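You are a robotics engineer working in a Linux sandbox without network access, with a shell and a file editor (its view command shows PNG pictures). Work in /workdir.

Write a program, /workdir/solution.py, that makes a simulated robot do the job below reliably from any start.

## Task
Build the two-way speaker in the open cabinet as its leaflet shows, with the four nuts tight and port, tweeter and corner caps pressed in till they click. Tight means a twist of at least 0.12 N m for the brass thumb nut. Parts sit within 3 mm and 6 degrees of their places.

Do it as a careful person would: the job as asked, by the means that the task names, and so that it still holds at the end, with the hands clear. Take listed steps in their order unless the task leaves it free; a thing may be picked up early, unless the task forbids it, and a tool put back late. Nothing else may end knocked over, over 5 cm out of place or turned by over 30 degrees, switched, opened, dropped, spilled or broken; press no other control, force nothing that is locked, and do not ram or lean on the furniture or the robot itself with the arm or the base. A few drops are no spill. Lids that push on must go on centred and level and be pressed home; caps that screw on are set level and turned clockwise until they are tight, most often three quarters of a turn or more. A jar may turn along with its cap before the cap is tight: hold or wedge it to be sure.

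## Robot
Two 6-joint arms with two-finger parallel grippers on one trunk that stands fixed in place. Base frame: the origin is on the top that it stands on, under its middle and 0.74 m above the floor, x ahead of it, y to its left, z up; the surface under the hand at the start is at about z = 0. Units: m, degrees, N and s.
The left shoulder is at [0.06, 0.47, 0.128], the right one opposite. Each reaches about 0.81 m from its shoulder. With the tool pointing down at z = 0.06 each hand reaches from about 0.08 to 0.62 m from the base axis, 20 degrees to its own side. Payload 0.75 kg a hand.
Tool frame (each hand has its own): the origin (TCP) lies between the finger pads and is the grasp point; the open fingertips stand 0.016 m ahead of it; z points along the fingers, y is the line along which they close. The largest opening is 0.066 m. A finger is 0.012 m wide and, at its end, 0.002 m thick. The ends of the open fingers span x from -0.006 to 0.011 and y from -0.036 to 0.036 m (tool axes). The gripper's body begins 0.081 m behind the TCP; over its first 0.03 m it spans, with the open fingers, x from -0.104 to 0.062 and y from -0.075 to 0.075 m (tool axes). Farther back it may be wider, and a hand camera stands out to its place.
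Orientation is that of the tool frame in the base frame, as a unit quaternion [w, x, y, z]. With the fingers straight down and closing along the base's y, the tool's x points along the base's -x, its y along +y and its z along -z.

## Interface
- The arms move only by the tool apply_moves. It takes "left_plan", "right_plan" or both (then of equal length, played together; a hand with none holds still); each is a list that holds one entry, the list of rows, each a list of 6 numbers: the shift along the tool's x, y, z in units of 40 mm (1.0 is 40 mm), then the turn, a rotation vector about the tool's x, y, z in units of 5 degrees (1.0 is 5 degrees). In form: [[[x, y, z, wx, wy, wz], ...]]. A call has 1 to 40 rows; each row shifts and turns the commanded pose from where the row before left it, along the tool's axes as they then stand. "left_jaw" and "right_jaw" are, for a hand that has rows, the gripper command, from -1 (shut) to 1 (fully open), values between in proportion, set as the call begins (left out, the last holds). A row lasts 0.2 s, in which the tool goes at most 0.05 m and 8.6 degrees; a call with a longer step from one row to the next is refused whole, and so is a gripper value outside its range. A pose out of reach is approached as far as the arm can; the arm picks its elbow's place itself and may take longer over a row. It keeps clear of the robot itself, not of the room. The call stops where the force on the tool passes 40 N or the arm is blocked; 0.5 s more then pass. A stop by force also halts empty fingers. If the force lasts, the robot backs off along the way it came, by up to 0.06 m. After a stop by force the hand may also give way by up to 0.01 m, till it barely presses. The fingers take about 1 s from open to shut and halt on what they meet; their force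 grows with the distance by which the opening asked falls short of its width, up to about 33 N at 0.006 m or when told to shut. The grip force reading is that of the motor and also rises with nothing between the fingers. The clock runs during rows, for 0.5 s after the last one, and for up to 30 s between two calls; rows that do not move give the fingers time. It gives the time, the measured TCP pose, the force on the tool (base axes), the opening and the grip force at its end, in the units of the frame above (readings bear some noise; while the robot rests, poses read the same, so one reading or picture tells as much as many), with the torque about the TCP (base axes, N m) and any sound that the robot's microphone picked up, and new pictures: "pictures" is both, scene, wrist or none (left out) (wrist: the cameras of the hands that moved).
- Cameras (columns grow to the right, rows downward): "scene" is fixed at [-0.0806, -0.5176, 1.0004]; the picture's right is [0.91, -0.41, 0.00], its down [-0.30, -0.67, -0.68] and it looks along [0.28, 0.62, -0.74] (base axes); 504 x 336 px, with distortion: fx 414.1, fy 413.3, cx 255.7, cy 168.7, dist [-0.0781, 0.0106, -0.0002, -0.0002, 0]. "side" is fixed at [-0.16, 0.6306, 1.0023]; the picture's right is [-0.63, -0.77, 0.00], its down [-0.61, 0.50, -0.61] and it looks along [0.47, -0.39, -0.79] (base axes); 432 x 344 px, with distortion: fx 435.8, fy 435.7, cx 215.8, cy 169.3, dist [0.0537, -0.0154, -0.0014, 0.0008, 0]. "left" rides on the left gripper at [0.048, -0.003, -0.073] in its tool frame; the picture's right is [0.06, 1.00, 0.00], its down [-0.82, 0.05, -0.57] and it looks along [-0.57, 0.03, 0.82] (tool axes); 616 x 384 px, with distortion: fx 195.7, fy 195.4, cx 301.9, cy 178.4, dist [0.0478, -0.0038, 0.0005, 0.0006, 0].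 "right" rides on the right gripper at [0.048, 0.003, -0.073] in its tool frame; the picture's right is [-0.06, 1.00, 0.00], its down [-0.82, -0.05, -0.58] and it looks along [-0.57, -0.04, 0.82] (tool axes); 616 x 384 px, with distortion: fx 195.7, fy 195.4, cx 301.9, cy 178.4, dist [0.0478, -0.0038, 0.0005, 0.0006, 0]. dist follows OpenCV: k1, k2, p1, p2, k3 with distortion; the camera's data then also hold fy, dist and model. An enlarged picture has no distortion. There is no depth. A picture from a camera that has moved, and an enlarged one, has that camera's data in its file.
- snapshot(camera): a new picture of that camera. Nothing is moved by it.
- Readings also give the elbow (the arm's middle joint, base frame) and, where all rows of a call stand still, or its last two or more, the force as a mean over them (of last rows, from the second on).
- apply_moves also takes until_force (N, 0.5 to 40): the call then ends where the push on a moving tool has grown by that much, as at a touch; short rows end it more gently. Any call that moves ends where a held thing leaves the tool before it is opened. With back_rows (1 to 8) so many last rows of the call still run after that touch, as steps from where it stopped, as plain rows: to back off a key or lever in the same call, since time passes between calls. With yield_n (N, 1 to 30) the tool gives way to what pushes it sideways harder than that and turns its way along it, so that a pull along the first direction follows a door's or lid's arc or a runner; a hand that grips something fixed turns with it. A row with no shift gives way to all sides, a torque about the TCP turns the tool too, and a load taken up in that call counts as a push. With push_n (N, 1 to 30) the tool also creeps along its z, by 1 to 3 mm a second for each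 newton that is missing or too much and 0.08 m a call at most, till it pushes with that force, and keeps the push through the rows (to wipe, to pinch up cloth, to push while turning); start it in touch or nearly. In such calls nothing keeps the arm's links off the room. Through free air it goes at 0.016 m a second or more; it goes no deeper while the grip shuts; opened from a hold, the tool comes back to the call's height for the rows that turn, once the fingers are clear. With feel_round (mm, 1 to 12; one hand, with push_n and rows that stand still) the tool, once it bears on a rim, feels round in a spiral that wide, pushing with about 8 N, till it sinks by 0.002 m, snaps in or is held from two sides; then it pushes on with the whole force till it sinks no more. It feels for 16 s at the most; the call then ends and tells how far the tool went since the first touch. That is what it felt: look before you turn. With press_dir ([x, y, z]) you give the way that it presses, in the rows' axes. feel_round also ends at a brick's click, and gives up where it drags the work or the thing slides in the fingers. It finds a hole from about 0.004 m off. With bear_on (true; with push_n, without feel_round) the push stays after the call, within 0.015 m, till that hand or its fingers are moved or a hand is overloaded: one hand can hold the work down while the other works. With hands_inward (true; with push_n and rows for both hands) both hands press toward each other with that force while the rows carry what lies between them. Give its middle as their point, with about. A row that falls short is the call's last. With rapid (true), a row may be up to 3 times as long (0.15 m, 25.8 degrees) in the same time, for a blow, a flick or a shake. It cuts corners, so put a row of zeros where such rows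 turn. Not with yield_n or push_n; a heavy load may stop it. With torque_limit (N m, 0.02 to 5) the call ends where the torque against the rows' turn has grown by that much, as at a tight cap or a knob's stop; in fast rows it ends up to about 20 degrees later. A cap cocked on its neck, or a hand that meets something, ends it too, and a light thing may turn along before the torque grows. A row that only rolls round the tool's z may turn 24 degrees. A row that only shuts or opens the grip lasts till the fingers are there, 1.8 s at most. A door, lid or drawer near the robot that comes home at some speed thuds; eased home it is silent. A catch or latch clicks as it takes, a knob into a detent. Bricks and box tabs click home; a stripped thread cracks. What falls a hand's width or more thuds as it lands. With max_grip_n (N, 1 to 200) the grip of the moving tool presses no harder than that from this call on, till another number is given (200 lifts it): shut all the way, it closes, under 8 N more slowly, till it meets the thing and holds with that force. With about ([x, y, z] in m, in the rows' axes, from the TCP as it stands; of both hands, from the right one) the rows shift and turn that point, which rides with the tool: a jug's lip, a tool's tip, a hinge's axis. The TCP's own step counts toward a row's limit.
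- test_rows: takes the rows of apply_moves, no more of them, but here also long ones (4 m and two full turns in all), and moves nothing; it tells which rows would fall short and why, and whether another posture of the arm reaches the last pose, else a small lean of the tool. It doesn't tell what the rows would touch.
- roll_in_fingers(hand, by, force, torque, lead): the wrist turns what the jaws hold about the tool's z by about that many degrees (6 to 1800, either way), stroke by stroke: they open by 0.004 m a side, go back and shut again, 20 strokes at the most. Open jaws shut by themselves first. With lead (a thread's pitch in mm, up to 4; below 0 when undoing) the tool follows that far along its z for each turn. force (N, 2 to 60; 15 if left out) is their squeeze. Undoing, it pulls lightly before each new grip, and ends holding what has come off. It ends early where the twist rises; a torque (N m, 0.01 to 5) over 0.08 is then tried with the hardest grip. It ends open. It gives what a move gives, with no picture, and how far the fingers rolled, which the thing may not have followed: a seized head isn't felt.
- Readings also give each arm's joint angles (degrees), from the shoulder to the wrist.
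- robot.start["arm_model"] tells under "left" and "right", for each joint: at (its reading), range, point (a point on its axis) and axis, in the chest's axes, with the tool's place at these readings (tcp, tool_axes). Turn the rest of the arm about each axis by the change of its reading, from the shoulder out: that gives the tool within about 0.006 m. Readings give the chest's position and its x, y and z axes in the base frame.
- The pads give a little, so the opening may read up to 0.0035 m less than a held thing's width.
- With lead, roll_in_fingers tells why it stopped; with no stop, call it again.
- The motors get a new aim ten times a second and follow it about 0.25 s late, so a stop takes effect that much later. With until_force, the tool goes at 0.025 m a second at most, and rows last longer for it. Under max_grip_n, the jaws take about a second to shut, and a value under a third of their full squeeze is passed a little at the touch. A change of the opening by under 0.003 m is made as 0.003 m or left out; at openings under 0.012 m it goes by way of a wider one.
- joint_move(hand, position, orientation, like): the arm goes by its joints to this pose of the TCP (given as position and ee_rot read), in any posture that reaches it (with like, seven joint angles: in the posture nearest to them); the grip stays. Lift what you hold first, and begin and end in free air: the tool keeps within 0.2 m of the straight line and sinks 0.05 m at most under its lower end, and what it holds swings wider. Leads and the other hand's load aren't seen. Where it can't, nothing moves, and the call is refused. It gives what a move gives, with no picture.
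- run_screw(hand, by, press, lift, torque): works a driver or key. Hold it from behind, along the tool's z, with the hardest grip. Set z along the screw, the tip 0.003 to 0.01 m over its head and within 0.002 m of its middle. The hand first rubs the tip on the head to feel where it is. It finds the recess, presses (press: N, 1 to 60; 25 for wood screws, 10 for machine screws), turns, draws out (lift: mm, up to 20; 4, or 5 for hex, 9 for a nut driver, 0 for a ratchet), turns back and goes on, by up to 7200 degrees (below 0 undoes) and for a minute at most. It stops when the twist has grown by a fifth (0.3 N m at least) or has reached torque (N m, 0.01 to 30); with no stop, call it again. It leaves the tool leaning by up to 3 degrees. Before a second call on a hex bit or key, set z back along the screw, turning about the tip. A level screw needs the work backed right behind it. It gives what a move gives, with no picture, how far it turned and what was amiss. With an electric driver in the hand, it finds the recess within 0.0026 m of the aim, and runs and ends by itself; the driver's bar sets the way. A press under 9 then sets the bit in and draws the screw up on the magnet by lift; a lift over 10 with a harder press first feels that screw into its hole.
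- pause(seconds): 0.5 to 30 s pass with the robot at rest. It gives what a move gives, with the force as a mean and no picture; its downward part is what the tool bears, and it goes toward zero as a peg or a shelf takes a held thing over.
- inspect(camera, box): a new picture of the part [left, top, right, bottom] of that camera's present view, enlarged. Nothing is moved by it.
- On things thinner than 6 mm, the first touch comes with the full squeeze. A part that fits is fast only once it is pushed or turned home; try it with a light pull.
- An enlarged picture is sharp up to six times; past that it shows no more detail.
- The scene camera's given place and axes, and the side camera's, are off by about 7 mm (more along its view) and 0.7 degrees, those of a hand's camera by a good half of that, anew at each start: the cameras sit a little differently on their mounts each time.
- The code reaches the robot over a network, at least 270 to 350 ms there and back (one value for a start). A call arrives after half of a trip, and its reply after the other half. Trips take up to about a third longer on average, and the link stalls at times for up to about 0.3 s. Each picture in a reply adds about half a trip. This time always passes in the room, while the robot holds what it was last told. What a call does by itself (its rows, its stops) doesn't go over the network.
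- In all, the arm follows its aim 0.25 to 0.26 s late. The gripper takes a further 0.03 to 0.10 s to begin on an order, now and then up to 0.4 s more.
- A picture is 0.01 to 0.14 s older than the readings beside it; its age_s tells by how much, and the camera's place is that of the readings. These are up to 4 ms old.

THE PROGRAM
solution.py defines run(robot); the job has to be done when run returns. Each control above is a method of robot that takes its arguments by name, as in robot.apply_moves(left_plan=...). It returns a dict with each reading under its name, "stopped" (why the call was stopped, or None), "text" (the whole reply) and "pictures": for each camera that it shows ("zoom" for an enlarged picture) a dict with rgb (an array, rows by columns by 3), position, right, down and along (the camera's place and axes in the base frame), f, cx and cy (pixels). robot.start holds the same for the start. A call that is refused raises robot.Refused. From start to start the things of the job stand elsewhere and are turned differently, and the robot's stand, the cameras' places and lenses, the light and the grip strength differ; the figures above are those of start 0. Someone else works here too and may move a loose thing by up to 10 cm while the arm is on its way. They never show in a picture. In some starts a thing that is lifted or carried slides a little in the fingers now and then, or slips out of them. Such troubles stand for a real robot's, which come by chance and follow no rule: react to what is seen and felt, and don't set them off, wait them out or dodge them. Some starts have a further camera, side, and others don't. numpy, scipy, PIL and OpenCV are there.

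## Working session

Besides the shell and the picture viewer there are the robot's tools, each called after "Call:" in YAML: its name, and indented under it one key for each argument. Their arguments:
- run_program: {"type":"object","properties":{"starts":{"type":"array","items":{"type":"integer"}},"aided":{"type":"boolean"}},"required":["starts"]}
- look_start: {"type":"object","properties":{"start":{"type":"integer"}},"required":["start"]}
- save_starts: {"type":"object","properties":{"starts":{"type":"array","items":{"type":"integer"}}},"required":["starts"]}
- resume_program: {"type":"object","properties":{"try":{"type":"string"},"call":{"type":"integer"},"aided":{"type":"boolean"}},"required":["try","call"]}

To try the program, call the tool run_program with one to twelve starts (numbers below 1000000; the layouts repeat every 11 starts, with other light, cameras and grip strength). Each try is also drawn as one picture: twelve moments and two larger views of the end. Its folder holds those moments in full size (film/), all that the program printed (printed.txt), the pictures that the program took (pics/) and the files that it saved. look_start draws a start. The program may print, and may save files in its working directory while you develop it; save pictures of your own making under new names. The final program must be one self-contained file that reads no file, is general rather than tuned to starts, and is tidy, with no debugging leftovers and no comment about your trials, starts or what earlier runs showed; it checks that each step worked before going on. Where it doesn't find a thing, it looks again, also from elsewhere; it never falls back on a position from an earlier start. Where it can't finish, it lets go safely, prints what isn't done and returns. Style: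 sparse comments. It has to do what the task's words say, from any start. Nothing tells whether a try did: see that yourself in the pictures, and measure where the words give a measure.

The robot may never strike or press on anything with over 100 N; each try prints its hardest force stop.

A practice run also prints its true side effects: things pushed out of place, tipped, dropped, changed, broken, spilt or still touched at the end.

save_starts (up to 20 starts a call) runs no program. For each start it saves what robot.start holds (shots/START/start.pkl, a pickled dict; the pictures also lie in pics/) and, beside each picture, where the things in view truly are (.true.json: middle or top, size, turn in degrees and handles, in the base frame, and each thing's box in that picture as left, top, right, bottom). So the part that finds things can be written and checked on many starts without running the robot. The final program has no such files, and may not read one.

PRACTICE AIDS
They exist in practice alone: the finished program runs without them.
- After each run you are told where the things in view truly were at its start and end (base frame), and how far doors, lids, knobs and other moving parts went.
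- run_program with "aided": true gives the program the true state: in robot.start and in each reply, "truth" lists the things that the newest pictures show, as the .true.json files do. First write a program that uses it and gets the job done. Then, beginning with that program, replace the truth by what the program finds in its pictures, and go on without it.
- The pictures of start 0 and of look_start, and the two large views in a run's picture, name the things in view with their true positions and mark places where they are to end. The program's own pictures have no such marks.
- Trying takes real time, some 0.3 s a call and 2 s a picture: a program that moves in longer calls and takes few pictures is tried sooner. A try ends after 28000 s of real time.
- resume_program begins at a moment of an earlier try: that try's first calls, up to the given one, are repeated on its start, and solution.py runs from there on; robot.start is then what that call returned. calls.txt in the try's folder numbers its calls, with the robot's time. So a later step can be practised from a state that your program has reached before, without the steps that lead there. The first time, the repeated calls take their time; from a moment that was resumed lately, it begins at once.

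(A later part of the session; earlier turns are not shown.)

```bash
cd /workdir && cat src/p3b_spots.py src/p4_bench.py
```

```text
# ---------------------------------------------------------------- finding things by their colours

# A paint is a range of lightness, red over green and green over blue, all as logarithms relative to the table.
WOOD = (-1.3, .05, .11), (.5, .25, .42)
DARK = (-9, -.2, -.3), (-.45, .02, -.04)
GREY = (-.5, -.17, -.32), (.5, -.03, -.11)
WHITE = (-.02, -.1, -.14), (.8, .02, -.025)
GREEN = (-1.5, -2, -.2), (.3, -.17, .6)
BRASS = (-1, -.12, .33), (.6, .21, 2)
ORANGE = (-1, .23, .1), (.6, 1, 2)
BEECH = (-.8, .11, .1), (.3, .23, .36)
GLARE = (.12, -.16, -.05), (.9, .2, .6)
SHADOW = (-9, -1, -1), (-.35, 1, 2)


def outline(shape, at=(0, 0), count=16):
    return rim(shape, 0, ANY, at, count)[:, :2]


HOLES = np.vstack([outline(33., WOOFER_HOLE), outline(10., TWEETER_HOLE, 8), outline(10., PORT_HOLE, 8)])

# A pattern is a list of terms: paints, whether they must be there or not, a height, and points at that height.
PATTERNS = {
    CABINET: [([WOOD], 1, 80, np.r_[outline((62, 102), count=48), outline((35, 70), count=24)]),
              ([WOOD], -1, 80, outline((84, 124), count=48))],
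    BOARD: [([GREEN], 1, 2, np.array([(x, y) for x in (-10, 0, 10) for y in (-24, 24)] +
                                     [(x, y) for x in (-42, 42) for y in (-8, 8)])),
            ([GREEN], -1, 2, outline((52, 34), count=32)), ([DARK, GREY], 1, 24, outline(11.))],
    BLOCK: [([WHITE], 1, 30, np.r_[outline((16, 28), count=24), outline((6, 16))]),
            ([WHITE], -1, 30, outline((29, 41), count=32))],
    BRACE: [([BEECH], 1, 30, outline((55, 2), count=48)), ([BEECH], -1, 30, outline((68, 24), count=48))],
    BAFFLE: [([DARK], 1, 20, np.r_[outline((65, 105), count=48), outline(46., WOOFER_HOLE)]), ([DARK], -1, 20, HOLES),
             ([DARK], -1, 20, outline((78, 118), count=48))],
    TWEETER: [([GREY], 1, 22, outline(20.)), ([DARK], 1, 25, outline(8.)), ([GREY], -1, 22, outline(33.))],
    PORT: [([DARK], 1, 48, np.r_[outline(18.), outline(13.)]), ([DARK], -1, 48, outline(27.))],
    WOOFER: [([BRASS], 1, 42, outline(26.)), ([DARK], 1, 49, outline(38.)),
             ([GREY], 1, 45, np.array([(a * x, b * y) for a in (-1, 1) for b in (-1, 1) for x, y in ((43, 30), (30, 43))]))],
    WASHER: [([ORANGE], 1, 5, outline(5.6)), ([ORANGE], -1, 5, outline(12.5))],
    NUT: [([BRASS, GLARE], 1, 12, outline(7.)), ([BRASS], -1, 12, outline(17.)), ([SHADOW, BRASS], 1, 12, np.zeros((1, 2)))],
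    CAP: [([GREY], 1, 13, np.r_[outline(6.), outline(2.5, count=4)]), ([GREY, DARK], -1, 13, outline(16.))],
}
WORKSPACE = (-20, -230), (730, 680)


def shades(colours):
    r, g, b = np.moveaxis(np.log(colours + 8), -1, 0)
    return np.stack([(r + g + b) / 3, r - g, g - b], -1)


def lattice(low, high, step):
    xs, ys = (np.arange(a, b, step, dtype=np.float32) for a, b in zip(low, high))
    return np.stack(np.meshgrid(xs, ys, np.float32(0), indexing="ij"), -1)[:, :, 0]


def table_shade(views):
    """The most common colour of the bench in these pictures."""
    grid = lattice((60, -200), (540, 420), 6)
    seen = []
    for view in views:
        X = app(inv(view.eye), grid)
        seen.append(shades(view.sample(view.project(X), .8))[view.shows(X)])
    seen = np.concatenate(seen)
    scaled = seen[::len(seen) // 1500 + 1] / [.22, .025, .035]
    near = norm(scaled[:, None] - scaled) < 1
    lit = scaled[:, 0] > np.median(scaled[:, 0]) - .5
    return scaled[near[(near.sum(1) * lit).argmax()]].mean(0) * [.22, .025, .035]


def spots(view, table, kind, area=WORKSPACE, lift=0., most=8):
    """Where the kind's pattern shows in a picture: scores up to 1 and poses, the best first."""
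    step = 2 if np.max(kind.shape) < 65 else 4
    margin = np.max(kind.shape) + 24
    low, high = np.array(area[0]) - margin, np.array(area[1]) + margin
    coarse = lattice(low, high, 20)
    coarse = coarse[view.shows(app(inv(view.eye), coarse + UP * lift))]
    if len(coarse) < 2:
        return []
    grid, layers = lattice(np.maximum(coarse.min(0)[:2] - 20, low), np.minimum(coarse.max(0)[:2] + 20, high), step), []
    for paints, sign, z, _ in PATTERNS[kind]:
        X = app(inv(view.eye), grid + UP * (z + lift))
        shade = shades(view.sample(view.project(X), .8)) - table
        inside = [(np.minimum(shade - low, high - shade) / (.1, .02, .025)).min(-1) for low, high in paints]
        layers.append((sign * np.clip(np.max(inside, 0), -1, 1) * view.shows(X)).astype(np.float32))
    yaws = np.arange(0, kind.period, min(6 / np.max(kind.shape), .2) * step / 2) if kind.period else [0.]
    scores = []
    for yaw in yaws:
        terms = []
        for layer, (_, _, _, points) in zip(layers, PATTERNS[kind]):
            cells = np.rint(points @ turn(2, yaw)[:2, :2].T / step).astype(int)
            reach = abs(cells).max()
            kernel = np.zeros((2 * reach + 1,) * 2, np.float32)
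            np.add.at(kernel, tuple((cells + reach).T), 1 / len(cells))
            terms.append(cv2.filter2D(layer, -1, kernel, borderType=cv2.BORDER_CONSTANT))
        scores.append((np.mean(terms, 0) + np.min(terms, 0)) / 2)
    best = np.max(scores, 0) * ((grid[..., :2] > area[0]) & (grid[..., :2] < area[1])).all(-1)
    found = []
    while len(found) < most and best.max() > .2:
        i, j = np.unravel_index(best.argmax(), best.shape)
        near = norm(grid - grid[i, j]) < 1.5 * np.min(kind.shape) + 8
        x, y, _ = grid[near & (best > best[i, j] - .04)].mean(0)
        found.append((best[i, j], flat(x, y, lift, yaws[np.argmax([score[i, j] for score in scores])])))
        best[near] = 0
    return found

# ---------------------------------------------------------------- moving and looking about the bench

GAZE = 12 * DEG
FIXTURES = [Thing(Kind("mast", 45., 900), flat(0, 0))] + [
    Thing(Kind("arm base", radius, height), flat(60, y)) for y in (-470, 470) for radius, height in ((100., 60), (70., 170))]


def hand_points(opening):
    """Points on the surface of the gripper, in the tool's frame: fingers, rail, cameras and wrist."""
    points = []
    for up in (0, 6, 13, 21, 30, 42, 55, 68, 82):
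        front, back = min(8.3 + .2 * up, 20), max(-1.8 - .45 * up, -31)
        points += [(x, side * (opening / 2 + y), TIP - up) for side in (-1, 1) for y in (0, min(1.6 + .46 * up, 28))
                   for x in (back, (back + front) / 2, front)]
    points += [(x, y, z) for x in (-22, 22) for y in (-80, -54, -27, 0, 27, 54, 80) for z in (-78, -102)]
    points += [(x, y, z) for x, z in ((-42, -83), (-62, -100), (-83, -91), (-104, -82), (-116, -107)) for y in (-22, 0, 22)]
    points += [(x, y, z) for x, z in ((42, -72), (53, -62), (66, -74)) for y in (-13, 13)]
    points += [(x, y, z) for x, y in outline(42., count=8) for z in (-130, -170, -215)]
    return np.array(points, float)


class Leaflet:
    """The tent card behind the cabinet. T is the middle of its front edge."""
    LEAN = 29 * DEG

    def __init__(self):
        self.T, self.half = flat(530, 240), 280.

    def distance(self, points):
        x, y, z = np.moveaxis(app(inv(self.T), points), -1, 0)
        beyond = np.stack([z * np.sin(self.LEAN) - x * np.cos(self.LEAN), abs(y) - self.half, z - 285])
        return norm(np.moveaxis(np.maximum(beyond, 0), 0, -1)) + np.minimum(beyond.max(0), 0)

    def find(self, views):
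        slope = turn(1, self.LEAN) @ UP
        edges = np.vstack([segment((0, -205, 1), (0, 205, 1), slope, -YELLOWER, 60)] +
                          [segment((0, y, 1), (0, y, 1) + 150 * slope, (0, -np.sign(y), 0), -YELLOWER, 25) for y in (-210, 210)])
        found = max((fit(views, lambda eye: edges, flat(x, y), [20, 20, .5, .002, .04, .03], 14)
                     for x in (535, 560) for y in range(150, 330, 20)), key=lambda found: found.count)
        log('leaflet', found.share, found.count, found.T[:3, 3], yaw_of(found.T) / DEG)
        if found.share > .35:
            self.T, self.half = found.T, 211.


class Bench:
    """Both arms, and what is known of the things around them."""

    def __init__(self, robot):
        self.robot = robot
        self.left, self.right = Arm(robot, "left"), Arm(robot, "right")
        self.cabinet = Thing(CABINET, np.eye(4))
        self.things, self.leaflet = [self.cabinet], Leaflet()
        self.fitted, self.rests, self.scene_error = [], [], None

    def room(self, points, things):
        """Distance from each point to the nearest of these things and of the fixtures."""
        return np.min([thing.distance(points) for thing in [self.leaflet] + FIXTURES + things], 0)

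    def clearance(self, arm, poses, opening=None):
        points = hand_points(arm.opening if opening is None else opening)
        if arm.held:
            points = np.r_[points, arm.held.corners(arm.grip)]
        swept = np.array([app(T, points) for T in poses])
        return min(self.room(swept, self.things).min(), swept[..., 2].min())

    def raised(self, arm, T, height):
        above = shifted(T, UP * max(height - T[2, 3], 0))
        inward = -turn(2, arm.bearing(T[:3, 3]))[:, 0]
        for pull in range(0, 150, 6):
            if arm.reaches(shifted(above, pull * inward)):
                return shifted(above, pull * inward)
        return T

    def travel(self, arm, goal, **options):
        """Goes up as far as needed, across, and down to the goal."""
        start, best = arm.tool, None
        for height in (0, 70, 100, 130, 160, 190, 230, 280):
            a, b = self.raised(arm, start, height), self.raised(arm, goal, height)
            qa, qb = arm.joints(a), arm.joints(b)
            way = [arm.place(qa + (qb - qa) * t) for t in np.linspace(0, 1, 16)]
            length = sum(norm(A[:3, 3] - B[:3, 3]) for A, B in zip(way, way[1:]))
            swing = sum(norm(gap(A, B)[3:]) for A, B in zip(way, way[1:]))
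            spare = self.clearance(arm, way, max(arm.opening, options.get("opening", 0)))
            spare -= min(22, 3 + length / 4 + 30 * swing)
            if best is None or spare > best[0] + 1:
                best = spare, a, b, qa, qb, length, swing
            if spare > 0:
                break
        _, a, b, qa, qb, length, swing = best
        rows = int(max(length / (24 if arm.held else 32), swing / (5.8 * DEG))) + 2
        path = [arm.joints(T) for T in between(start, a, 20)] if norm(gap(start, a)) > 1 else []
        path += [qa + (qb - qa) * (t - np.sin(2 * np.pi * t) / 16) for t in np.arange(1, rows + 1) / rows]
        path += [arm.joints(T) for T in between(b, goal, 18)] if norm(gap(b, goal)) > 1 else []
        if arm.drive(path, **{"rest": 2, **options}):
            raise Setback(f"the {arm.side} arm was stopped on its way")

    def vantage(self, arm, target, distance, heading, lean=(0, 0)):
        """A pose from which the hand's camera looks at a point, as nearly from the wanted side as it can."""
        outward = turn(2, arm.bearing(target))[:, 0]
        for extra in np.arange(0, 62, 4) * DEG:
            for more in (0, 40, 80):
                ray = unit(np.r_[lean, -1] + np.tan(extra) * outward)
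                R = rot(unit(np.cross(-UP, ray)) * np.arccos(-ray[2])) @ downward(heading, GAZE)
                T = pose(target - (distance + more) * ray - R @ arm.mount[:3, 3], R)
                if arm.reaches(T, 4 * DEG) and self.clearance(arm, [T], FULL_OPENING) > 25:
                    return T
        return None

    def look(self, arm, points=None, margin=1.15):
        """A picture by the hand's camera (by the fixed one if there is no arm), enlarged round the points if there are any."""
        camera, box = arm.side if arm else "scene", None
        if points is not None:
            wide = View(self.robot.start["pictures"][camera])
            pixels = np.clip(wide.project(app(inv(arm.tool @ arm.mount if arm else wide.eye), points)), 0, wide.size)
            extent = wide.size * max(((pixels.max(0) - pixels.min(0)) * margin / wide.size).max(), 1 / 5.9)
            if extent[0] < .7 * wide.size[0]:
                corner = np.clip((pixels.max(0) + pixels.min(0) - extent) / 2, 0, wide.size - extent)
                box = [int(v) for v in np.r_[corner, corner + extent]]
        reply = self.robot.inspect(camera=camera, box=box) if box else self.robot.snapshot(camera=camera)
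        return View(next(iter(reply["pictures"].values())), arm)

    def park(self, arm):
        rest = pose((300, 480 * arm.sign, 250), downward(0))
        if norm(arm.tool[:3, 3] - rest[:3, 3]) > 30:
            self.travel(arm, rest)

    def use(self, arm):
        """Gets the other arm out of the way."""
        self.park(self.right if arm is self.left else self.left)

    # The readings are off by some degrees per joint. Pictures of the cabinet and of the fingers tell by how much.

    def calibration_poses(self, arm):
        target = app(self.cabinet.T, (0, 0, 70))
        bearing = arm.bearing(target)
        side, out = turn(2, bearing)[:2, 1], turn(2, bearing)[:2, 0]
        if arm is self.left:
            plan = [(0, 280, 0, 0), (-65, 210, .25, 0), (-140, 200, 0, -.2), (-80, 270, -.3, .2), (0, 180, 0, -.15),
                    (70, 230, -.25, .15), (140, 200, .1, 0), (60, 200, .3, .35)]
        else:
            plan = [(0, 340, 0, .3), (-70, 300, .3, .5), (-125, 300, -.3, .8), (0, 420, -.4, 1.2), (70, 290, -.3, .5),
                    (125, 320, .3, .8), (20, 250, .1, 1.1)]
        poses = [self.vantage(arm, target, distance, bearing + roll * DEG, a * side + b * out)
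                 for roll, distance, a, b in plan]
        return [T for T in poses if T is not None]

    def calibrate(self):
        for attempt in range(3):
            sightings = []
            for arm in (self.left, self.right):
                self.sight_cabinet(arm, sightings)
                self.park(arm)
            for dropped in range(3):
                counts = [sum(view.arm is arm and not own for view, own, _ in sightings)
                          for arm in (self.left, self.right)]
                if counts[0] < 6 or counts[1] < 4:
                    break
                misfits = self.adjust(sightings)
                if misfits.max() < 5:
                    return
                del sightings[misfits.argmax()]
            self.find_cabinet()
        raise Trouble("the arms could not be calibrated on the cabinet")

    def sight_cabinet(self, arm, sightings):
        good = 0
        for number, T in enumerate(self.calibration_poses(arm)):
            self.travel(arm, T, opening=(66, 30, 66, 48)[number % 4], pictures="wrist")
            wide = View(arm.reply["pictures"][arm.side], arm)
            fingers = locate([wide], finger_edges(arm.opening), np.eye(4), [2, 2, 4, .01, .01, .02], 2,
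                             [inv(arm.mount)])
            if fingers.share > .6:
                sightings.append((wide, True, Fit(inv(arm.mount) @ fingers.T, information=fingers.information)))
            doubt = (1, .4, .25, .15)[min(good, 3)]
            found = self.free_fit(wide, self.cabinet.T, doubt)
            if found.share < .6 and doubt < 1:
                found = self.free_fit(wide, self.cabinet.T, 1)
            if found.share < .6:
                continue
            close = self.look(arm, self.cabinet.corners(wide.eye @ found.T), 1.05)
            found = fit([close], cabinet_edges, found.T, [9, 9, 9, .1, .1, .1], 2, [np.eye(4)])
            log('cal', arm.side, number, 'fingers', round(fingers.share, 2), 'cab', round(found.share, 2), found.count)
            if found.share > .6:
                sightings.append((close, False, found))
                good += 1
                if good < 4:
                    self.adjust(sightings)

    def free_fit(self, view, guess, doubt):
        """The cabinet in the camera's frame, with little trust in where the camera is."""
        spread = np.array([22, 22, 10, .07, .07, .08]) * doubt
        fits = [locate([view], cabinet_edges, guess @ flat(0, 0, 0, half), spread, 5, [inv(view.eye)])
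                for half in ((0, np.pi) if doubt == 1 else (0,))]
        fits = [fit([view], cabinet_edges, inv(view.eye) @ f.T, [30, 30, 30, .2, .2, .2], 3, [np.eye(4)]) for f in fits]
        return max(fits, key=lambda found: found.count)

    def adjust(self, sightings):
        """Solves for both arms' errors and the cabinet's pose. Returns each sighting's misfit."""
        arms = [self.left, self.right]
        floor = np.diag(np.array([.25, .25, .25, .07 * DEG, .07 * DEG, .07 * DEG]) ** 2)
        terms = []
        for view, own, found in sightings:
            scatter = np.linalg.inv(found.information + np.diag([1e-3] * 3 + [10] * 3)) + floor
            terms.append((arms.index(view.arm), view.q, own, found.T, np.linalg.cholesky(np.linalg.inv(scatter)).T))
        view, _, found = next(sighting for sighting in sightings if not sighting[1])
        standing = levelled(view.eye @ found.T)
        per_arm = np.r_[np.array([.8, .4, .4, 3, 3, 3]) * DEG, 5, 5, 1, .2 * DEG, .2 * DEG, 0, 4, 4, 6, [.5 * DEG] * 3]
        spread = np.r_[per_arm, per_arm, 300, 300, 0, 0, 0, 1]

        def apply(x):
            x = x * spread
            for arm, own in zip(arms, x[:36].reshape(2, 3, 6)):
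                arm.offset, arm.mount = own[0], nudged(arm.stated_mount, own[2])
                arm.base = nudged(pose(arm.shoulder), own[1]) @ pose(-arm.shoulder)
            self.cabinet.T = nudged(standing, x[36:])

        def misfit(x):
            apply(x)
            out = [x]
            for k, q, own, seen, weight in terms:
                arm = arms[k]
                out.append(weight @ gap(seen, inv(arm.mount) if own else inv(arm.place(q) @ arm.mount) @ self.cabinet.T))
            return np.concatenate(out)

        answer = least_squares(misfit, np.zeros(len(spread)), method="lm", ftol=1e-4)
        apply(answer.x)
        misfits = norm(answer.fun[len(spread):].reshape(-1, 6))
        log('adj', misfits.max(), self.cabinet.T[:3, 3], yaw_of(self.cabinet.T) / DEG)
        return misfits
```

```bash
cd /workdir && cat src/p5_scout.py src/p6_hands.py
```

```text
# ---------------------------------------------------------------- keeping track of the parts

SURVEY = {"right": [(90, -90), (260, -90), (430, -90), (600, -90)],
          "left": [(80, 190), (230, 160), (380, 160), (520, 180), (490, 450), (340, 450), (190, 450)]}


def lying_spread(kind, doubt):
    """How far a part on the bench may be from a guess. The baffle can lie tipped on its rest."""
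    if kind is BAFFLE:
        return np.array([doubt, doubt, doubt / 2, .008 * doubt, .008 * doubt, .01 * doubt])
    return np.array([doubt, doubt, .5, .002, .002, .025 * doubt if kind.period else .001])


class Scout(Bench):
    def loose(self, kind):
        return [thing for thing in self.things if thing.kind is kind]

    def missing(self, kind):
        held = [arm.held for arm in (self.left, self.right) if arm.held]
        return kind.count - sum(thing.kind is kind for thing in self.things + self.fitted + held)

    def find_cabinet(self):
        cameras = [name for name in ("scene", "side") if name in self.robot.start["pictures"]]
        for needed in (.6, .25):
            views = [View(self.robot.snapshot(camera=name)["pictures"][name]) for name in cameras]
            found = [spot for view in views for spot in spots(view, table_shade([view]), CABINET, most=1)]
            score, T = max(found, key=lambda spot: spot[0], default=(0, None))
            if score > needed:
                self.cabinet.T = T
                return
            for arm in (self.left, self.right):
                self.travel(arm, pose((330, 600 * arm.sign, 280), downward(0)))
        raise Trouble("the cabinet was not found")

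    def overview(self, arm, target, heading=0., lean=(0, 0)):
        T = self.vantage(arm, np.r_[target[:2], 0], 370, heading, lean)
        if T is None:
            return []
        self.use(arm)
        self.travel(arm, T, **({} if arm.held else {"opening": FULL_OPENING}))
        view = View(self.robot.inspect(camera=arm.side, box=[162, 0, 442, 175])["pictures"]["zoom"], arm)
        keep('s', view)
        return [view]

    def survey(self, lean=(0, 0)):
        views = []
        for arm in (self.right, self.left):
            own = [view for target in SURVEY[arm.side] for view in self.overview(arm, target, 0, lean)]
            if arm.table is None:
                arm.table = table_shade(own)
            views += own
        self.leaflet.find([view for view in views if view.shows(app(inv(view.eye), [(550, y, 0) for y in range(0, 500, 50)])).any()])
        self.things = [self.cabinet]
        for kind in KIT:
            self.identify(kind, views)
        self.rests += [Thing(BAFFLE, levelled(thing.T)) for thing in self.loose(BAFFLE)]

    def identify(self, kind, views):
        """Adds the missing parts of a kind that these pictures show."""
        wanted = self.missing(kind)
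        if wanted <= 0:
            return
        lift = 12 if kind is BAFFLE else 0
        hits = [(score, shifted(T, UP * lift), view) for view in views for score, T in spots(view, view.arm.table, kind)
                if score > (.3 if kind is BAFFLE else .45)]
        places = []
        for score, T, view in sorted(hits, key=lambda hit: -hit[0]):
            middle = np.r_[T[:2, 3], 15]
            if any(thing.distance(middle) < 1 + (thing.kind.height < 15) * 12 for thing in self.things):
                continue
            place = next((p for p in places if norm(p[0][1][:2, 3] - T[:2, 3]) < np.min(kind.shape) + 8), None)
            if place is None:
                places.append([(score, T, view)])
            else:
                place.append((score, T, view))
        verdicts = []
        for place in places[:wanted + 6]:
            fits = []
            for score, T, view in place[:3]:
                found = locate([view], kind.edges, T, lying_spread(kind, 8 if lift else 3), 4 if lift else 2)
                fits.append((found.share, found.T, view))
                if found.share > .75:
                    break
            share, T, view = max(fits, key=lambda entry: entry[0])
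            if share > .5:
                verdicts.append((2 * place[0][0] + share, Thing(kind, T, view)))
            if sum(merit > 2.6 for merit, _ in verdicts) >= wanted:
                break
        verdicts.sort(key=lambda verdict: -verdict[0])
        log('identify', kind.name, [(round(float(m), 2), t.T[:2, 3].round(0)) for m, t in verdicts])
        self.things += [thing for _, thing in verdicts[:wanted]]

    def search(self, kind, near=None):
        """Looks for a part that is missing: near where it was, then all over the bench."""
        wanted = len(self.loose(kind)) + 1
        if near is not None:
            arm = self.left if near[1] > 40 else self.right
            for lean in ((0, 0), (.35, 0), (-.3, .3), (0, -.4)):
                self.identify(kind, self.overview(arm, near, 0, lean))
                if len(self.loose(kind)) >= wanted:
                    return
        for lean in ((0, 0), (.3, .25)):
            self.survey(lean)
            if self.loose(kind):
                return
        raise Trouble(f"no {kind.name} was found")

    def sight(self, arm, thing, doubt=4.):
        """Takes a close look at a loose part. Says whether it is still there."""
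        view = self.look(arm, thing.corners(margin=2 * doubt), 1)
        found = locate([view], thing.kind.edges, thing.T, lying_spread(thing.kind, doubt))
        keep('sight', view, T=found.T, kind=thing.kind.name)
        log('sight', thing.kind.name, found.share, found.count, gap(thing.T, found.T)[:3])
        if found.share > .55:
            thing.T = found.T
        return found.share > .55

    # The speaker is followed by the edges of the cabinet or, once that is shut, of its front.

    def has(self, kind):
        return any(thing.kind is kind for thing in self.fitted)

    def speaker_edges(self, eye):
        if self.has(BAFFLE):
            front = [thing for thing in self.fitted if thing.kind in (TWEETER, PORT, WOOFER)]
            edges = [rim((70., 110.), FRONT, -YELLOWER, count=96, trim=4)]
            edges += [rim(radius, FRONT, YELLOWER, at, count) for kind, radius, at, count in
                      ((WOOFER, 40., WOOFER_HOLE, 48), (TWEETER, 17.5, TWEETER_HOLE, 24), (PORT, 16.4, PORT_HOLE, 24))
                      if not self.has(kind)]
            edges = np.vstack(edges + [moved(plain(thing.kind.edges), thing.T)(eye) for thing in front])
            edges = edges[edges[:, 2] > FRONT - 1]
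            blockers = [thing for thing in self.fitted if thing.kind in (NUT, WASHER, CAP)]
        else:
            edges, blockers = cabinet_edges(eye), self.fitted
        for thing in blockers:
            top = thing.T[2, 3] + (2 if thing.kind is BOARD else thing.kind.height)
            edges = beside(edges, eye, np.add(thing.kind.shape, 3.), top, thing.T[:2, 3])
        foot = rim((70., 110.), 0, -LIGHTER, count=80, trim=4)
        return np.vstack([edges, foot[facing(foot, eye) & (norm(eye[:2]) > 250)]])

    def comb(self, view, guess, stray, free=2e-4):
        """Searches a picture for the speaker, up to stray mm from the guess."""
        step = min(stray, 17)
        spread = [step, step, 200 * free, free, free, .008 * step]
        shifts = lattice([-stray + step] * 2, [stray] * 2, 2 * step).reshape(-1, 3)
        return max((locate([view], self.speaker_edges, shifted(guess, shift), spread, 3) for shift in shifts),
                   key=lambda found: found.count)

    def sight_speaker(self, arm, stray=0):
        """Says whether the hand's camera finds the speaker where it was thought to be."""
        view, guess = self.look(arm), levelled(self.cabinet.T)
        if arm.held:
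            view.hide(arm.held.corners(view.tool @ arm.grip, 1))
        found = fit([view], self.speaker_edges, guess, [2.5, 2.5, .04, 2e-4, 2e-4, .015], 2.5)
        if found.share < .7:
            found = self.comb(view, guess, stray or 7)
        keep('speaker', view, T=found.T, fitted=[(t.kind.name, t.T) for t in self.fitted])
        log('speaker', found.share, found.count, gap(guess, found.T)[:3], gap(guess, found.T)[3:] / DEG)
        if found.share > (.6 if stray else .5) and found.count > (40 if stray else 24):
            self.cabinet.T = found.T
            return True
        return False

    # The fixed camera is too far off to tell where the speaker is, but it tells well how far it has moved.

    def watch(self, stray, free=2e-4):
        arm, error = self.left, np.eye(4) if self.scene_error is None else self.scene_error
        guess = error @ levelled(self.cabinet.T)
        view = self.look(None, self.cabinet.corners(guess, stray + 12), 1)
        view.hide(app(error @ arm.tool, hand_points(arm.opening)))
        if arm.held:
            view.hide(arm.held.corners(error @ arm.tool @ arm.grip))
        found = self.comb(view, guess, stray, free)
        keep('speaker', view, T=found.T, fitted=[(t.kind.name, t.T) for t in self.fitted])
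        log('watch', stray, found.share, found.count, gap(guess, found.T)[:3], gap(guess, found.T)[3:] / DEG)
        return found.T if found.share > .5 and found.count > 40 else None

    def mark_speaker(self):
        seen = self.watch(51, .015) if self.scene_error is None else self.watch(3)
        if seen is not None:
            self.scene_error = seen @ inv(levelled(self.cabinet.T))

    def follow_speaker(self):
        """Says whether the fixed camera finds the speaker."""
        for stray in (5, 119) if self.scene_error is not None else ():
            seen = self.watch(stray)
            if seen is not None:
                self.cabinet.T = levelled(inv(self.scene_error) @ seen)
                return True
        return False

    def find_speaker(self):
        """Looks for the speaker from high up, with the hand whose view is free."""
        self.follow_speaker()
        arm = self.right if self.left.held and self.left.held.kind in (BAFFLE, WOOFER) else self.left
        for turned, lean in ((0, (0, 0)), (0, (.3, .3)), (-1, (-.3, 0))):
            top = app(self.cabinet.T, (0, 0, 80))
            T = self.vantage(arm, top, 270, arm.bearing(top) + turned, lean)
            if T is None:
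                continue
            self.use(arm)
            self.travel(arm, T)
            if self.sight_speaker(arm, 119):
                return self.use(self.left)
        raise Trouble("the cabinet was lost from sight")

# ---------------------------------------------------------------- taking and putting down

PAD = 3.
HOVER = 32.
PITCHES = (0, -12, 12, -24, 24, -33, 33, -40, 40, -46, 46, -52)
SKEWS = (0, -12, 12, -24, 24)


def pad_point(kind):
    """The point between the fingertips that goes to the part's hold. A nut has to be on the wrist's axis."""
    return np.array([0 if kind is NUT else PAD, 0, TIP])


def open_width(kind):
    return min(kind.width + (14 if kind is BLOCK else 10), FULL_OPENING)


def backed(T, by):
    return shifted(T, -by * T[:3, 2])


class Grasp:
    """A way to take a part: the turn about its upright, a skew of the fingers, and their lean."""

    def __init__(self, arm, spin, skew=0., pitch=0.):
        self.arm, self.spin, self.skew, self.pitch = arm, spin, skew, pitch
        self.cost, self.room = 0., 0.

    def tool(self, kind, T):
        hold = T @ (flat(0, 0, 0, self.spin) @ kind.hold if kind is not BAFFLE else kind.hold @ flat(0, 0, 0, self.spin))
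        R = hold[:3, :3] @ downward(self.skew, self.pitch)
        lift = max(np.sin(self.pitch) * -(8.2 - PAD), np.sin(self.pitch) * (PAD + 1.8), 0) if kind is WASHER else 0
        return pose(hold[:3, 3] + lift * UP - R @ pad_point(kind), R)


class Hands(Scout):
    def strain(self, arm, poses):
        """How awkward these poses are for the arm; infinite if it can't take one of them."""
        if not all(arm.reaches(T, 2 * DEG) for T in poses):
            return np.inf
        q = arm.joints(poses[0])
        return abs(q[5]) + abs(q[3]) + 4 * max(50 * DEG - q[2], 0) + 4 * max(25 * DEG - q[4], 0)

    def hand_room(self, T, opening, ignore):
        points = hand_points(opening)
        swept = np.array([app(backed(T, by), points) for by in (0, 12, HOVER)])
        near = [thing for thing in self.things if thing not in ignore and thing.distance(T[:3, 3]) < 230]
        return min(self.room(swept, near).min(), swept[0, points[:, 2] < -30, 2].min())

    def clutter(self, thing, T):
        """The share of the ground under the fingertips that didn't look like bare bench."""
        if thing.view is None or thing.kind.hold[2, 3] > 18 or thing.kind is BAFFLE:
            return 0.
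        half = open_width(thing.kind) / 2
        points = app(T, [(x, side * (half + y), TIP) for x in (-3, 3, 9) for y in (1, 5) for side in (-1, 1)])
        X = app(inv(thing.view.eye), np.c_[points[:, :2], np.full(len(points), 10)])
        shade = shades(thing.view.sample(thing.view.project(X)[None], .8)[0]) - thing.view.arm.table
        return np.mean((abs(shade[:, 1:]) > (.08, .13)).any(1) & thing.view.shows(X))

    def best_grasp(self, thing, arms, pitches, skews=(0,)):
        kind, grasps = thing.kind, []
        for arm in arms:
            for spin in (0, np.pi) if kind is BAFFLE else kind.turns():
                for skew in skews if kind.period else (0,):
                    for pitch in pitches:
                        grasp = Grasp(arm, spin, skew * DEG, pitch * DEG)
                        T = grasp.tool(kind, thing.T)
                        grasp.cost = self.strain(arm, [T, shifted(T, 7 * UP), backed(T, HOVER)])
                        if grasp.cost == np.inf:
                            continue
                        grasp.room = self.hand_room(T, open_width(kind), [thing])
                        grasp.cost += 1.2 * max(7 - grasp.room, 0) + abs(pitch) / 8 + abs(skew) / 6
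                        grasp.cost += 8 * self.clutter(thing, T)
                        grasp.cost += 5 * sum(norm(rotvec(R.T @ T[:3, :3])) < .5 for R in thing.failed)
                        grasps.append(grasp)
        return min(grasps, key=lambda grasp: grasp.cost, default=None)

    def upright_grasp(self, thing, room):
        grasp = self.best_grasp(thing, [self.left], [0])
        return grasp if grasp and grasp.room > room else None

    def plan_grasp(self, thing):
        """The left hand takes the part upright if it can. If not, either hand takes it as it can."""
        grasp = self.upright_grasp(thing, 2.5) or self.best_grasp(thing, [self.left, self.right], PITCHES, SKEWS)
        if grasp is None:
            raise Trouble(f"the {thing.kind.name} is out of reach")
        return grasp

    def take(self, thing, grasp):
        """Picks a part up. Says whether the hand holds it."""
        arm, kind = grasp.arm, thing.kind
        self.use(arm)
        self.travel(arm, backed(grasp.tool(kind, thing.T), HOVER), opening=open_width(kind))
        before = thing.T
        if not self.sight(arm, thing):
            self.things.remove(thing)
            self.search(kind, thing.T[:3, 3])
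            return False
        if norm(thing.T[:2, 3] - before[:2, 3]) > 5:
            return False
        T = grasp.tool(kind, thing.T)
        depth = kind.height - kind.hold[2, 3] if kind is not BAFFLE else 7
        arm.line(backed(T, depth + 6), 8, rest=1)
        miss = arm.settle(T, pad_point(kind), 1., min(depth + 1, 6), 3)
        high = (app(arm.tool, pad_point(kind)) - app(T, pad_point(kind)))[2]
        log('take', kind.name, arm.side, 'spin', grasp.spin / DEG, 'pitch', grasp.pitch / DEG, 'room', grasp.room, 'miss', miss, 'high', high)
        if miss > 3.5 or high > 2.5:
            thing.failed.append(T[:3, :3])
            arm.line(backed(T, HOVER))
            return False
        grip = inv(arm.tool) @ thing.T
        arm.jaws(0)
        log('shut', arm.opening, arm.reply[arm.side + '_finger_force'])
        hold = app(grip, kind.hold[:3, 3])
        arm.grip = shifted(grip, [0, -hold[1], 0])
        if grasp.skew:
            arm.grip = inv(Grasp(arm, grasp.spin, 0, grasp.pitch).tool(kind, thing.T)) @ thing.T
        if not kind.period:
            arm.grip = arm.grip @ flat(0, 0, 0, grasp.spin)
        if self.grips(arm, kind):
            arm.held = thing
            self.things.remove(thing)
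            arm.line(shifted(arm.tool, 7 * UP), 4)
            arm.line(self.raised(arm, arm.tool, arm.tool[2, 3] + 22), 10, rest=1)
            if self.grips(arm, kind) and self.sight_held(arm, 2.):
                return True
            arm.line(shifted(T, UP), 6)
            self.things.append(thing)
            arm.held = None
        thing.failed.append(T[:3, :3])
        arm.jaws(open_width(kind))
        arm.line(backed(T, HOVER))
        return False

    def grips(self, arm, kind):
        return -(12 if kind is BLOCK else 5) < arm.opening - kind.width < 2.5

    def sight_held(self, arm, doubt=1.):
        """Measures how the part sits in the fingers. It may have slid, or swung about the line between them."""
        thing, frames = arm.held, [inv(arm.mount)]
        model = plain(thing.kind.edges)
        view = self.look(arm, thing.corners(arm.tool @ arm.grip, 2 * doubt), 1)
        spread = np.array([.8, .8, .5, .025, .025, .012 if thing.kind.period else .001]) * doubt
        found = fit([view], model, arm.grip, spread, 1.5 * doubt, frames)
        if found.share < .7:
            swings = [pose((PAD, 0, TIP - 2), turn(1, angle * DEG)) @ pose((-PAD, 0, 2 - TIP))
                      for angle in (0, -10, 10, -22, 22, -36, 36)]
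            others = [locate([view], model, swing @ arm.grip, np.maximum(spread, [3, 3, 3, .05, .05, 0]), 2, frames)
                      for swing in swings]
            other = max(others, key=lambda entry: entry.share)
            found = other if other.share > found.share + .1 else found
        keep('held', view, grip=found.T, guess=arm.grip, kind=thing.kind.name)
        log('held', thing.kind.name, found.share, found.count, gap(arm.grip, found.T)[:3], gap(arm.grip, found.T)[3:] / DEG)
        if found.share > .5:
            arm.grip = found.T
        return found.share > .5

    def check_held(self, arm):
        if not (self.grips(arm, arm.held.kind) and self.sight_held(arm)):
            raise Setback(f"the {arm.held.kind.name} is not where it was in the fingers")

    def let_go(self, arm, opening):
        arm.jaws(opening)
        arm.held = None

    def free_place(self, arm):
        """A place for the held part from which the left hand can take it upright."""
        thing, kind = arm.held, arm.held.kind
        grid = lattice((110, -90), (500, 530 - np.max(kind.shape)), 20).reshape(-1, 3)
        foot = np.array([(x, y, 4) for scale in (1, .5) for x, y in outline(np.multiply(kind.shape, scale), count=24)])
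        far = np.maximum(norm(grid[:, :2] - self.left.shoulder[:2]) - 460, 0) / 25 + norm(grid - thing.T[:3, 3]) / 300
        far += np.maximum(norm(grid[:, :2] - arm.shoulder[:2]) - 560, 0) / 25
        places = [(0, thing.T)]
        for yaw in np.arange(0, 360, 30) * DEG:
            room = self.room(grid[:, None] + app(flat(0, 0, 0, yaw), foot), self.things + self.rests).min(1)
            cost = far + np.maximum(35 - np.minimum(room, self.cabinet.distance(grid + 4 * UP) - 70), 0) / 3
            places += [(cost[k], flat(*grid[k, :2], 0, yaw)) for k in np.flatnonzero(room > 6)]
        best = np.inf, None
        for cost, T in sorted(places, key=lambda place: place[0])[:3000]:
            tool = T @ inv(arm.grip)
            cost += self.strain(arm, [tool, shifted(tool, 25 * UP)]) if cost < best[0] else np.inf
            if cost < best[0]:
                cost += 2 * max(8 - self.hand_room(tool, open_width(kind), []), 0)
            if cost < best[0] and self.upright_grasp(Thing(kind, T), 4):
                best = cost, T
        if best[1] is None:
            raise Trouble("there is no free place on the bench")
        return best[1]

    def set_down(self, arm):
        thing, T = arm.held, self.free_place(arm)
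        self.travel(arm, shifted(T, 22 * UP) @ inv(arm.grip))
        self.sight_held(arm)
        if arm.opening < 3:
            raise Setback(f"the {thing.kind.name} is gone from the fingers")
        arm.line(shifted(T, 4 * UP) @ inv(arm.grip), 6)
        arm.line(shifted(T, -.7 * UP) @ inv(arm.grip), 1.5)
        rest = arm.tool @ arm.grip
        log('set down', thing.kind.name, rest[:3, 3])
        self.let_go(arm, open_width(thing.kind))
        self.things.append(Thing(thing.kind, pose((*rest[:2, 3], T[2, 3]), T[:3, :3])))
        arm.line(backed(arm.tool, HOVER), 10)

    def recover(self):
        """Empties the hands after a setback, and looks for what has fallen."""
        for arm in (self.left, self.right):
            thing = arm.held
            arm.jaws(0 if thing else arm.opening)
            if thing and arm.opening > 3:
                self.set_down(arm)
            elif thing:
                arm.held = None
                self.search(thing.kind, arm.tool[:3, 3])

    def fetch(self, kind):
        """Gets a part of this kind into the left hand."""
        for attempt in range(10):
            if not self.loose(kind):
                self.search(kind)
            thing = min(self.loose(kind), key=lambda thing: norm(thing.T[:2, 3] - self.left.shoulder[:2]))
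            grasp = self.plan_grasp(thing)
            if self.take(thing, grasp):
                if grasp.arm is self.left and not (grasp.pitch or grasp.skew):
                    return
                self.set_down(grasp.arm)
        raise Trouble(f"the {kind.name} could not be picked up")
```

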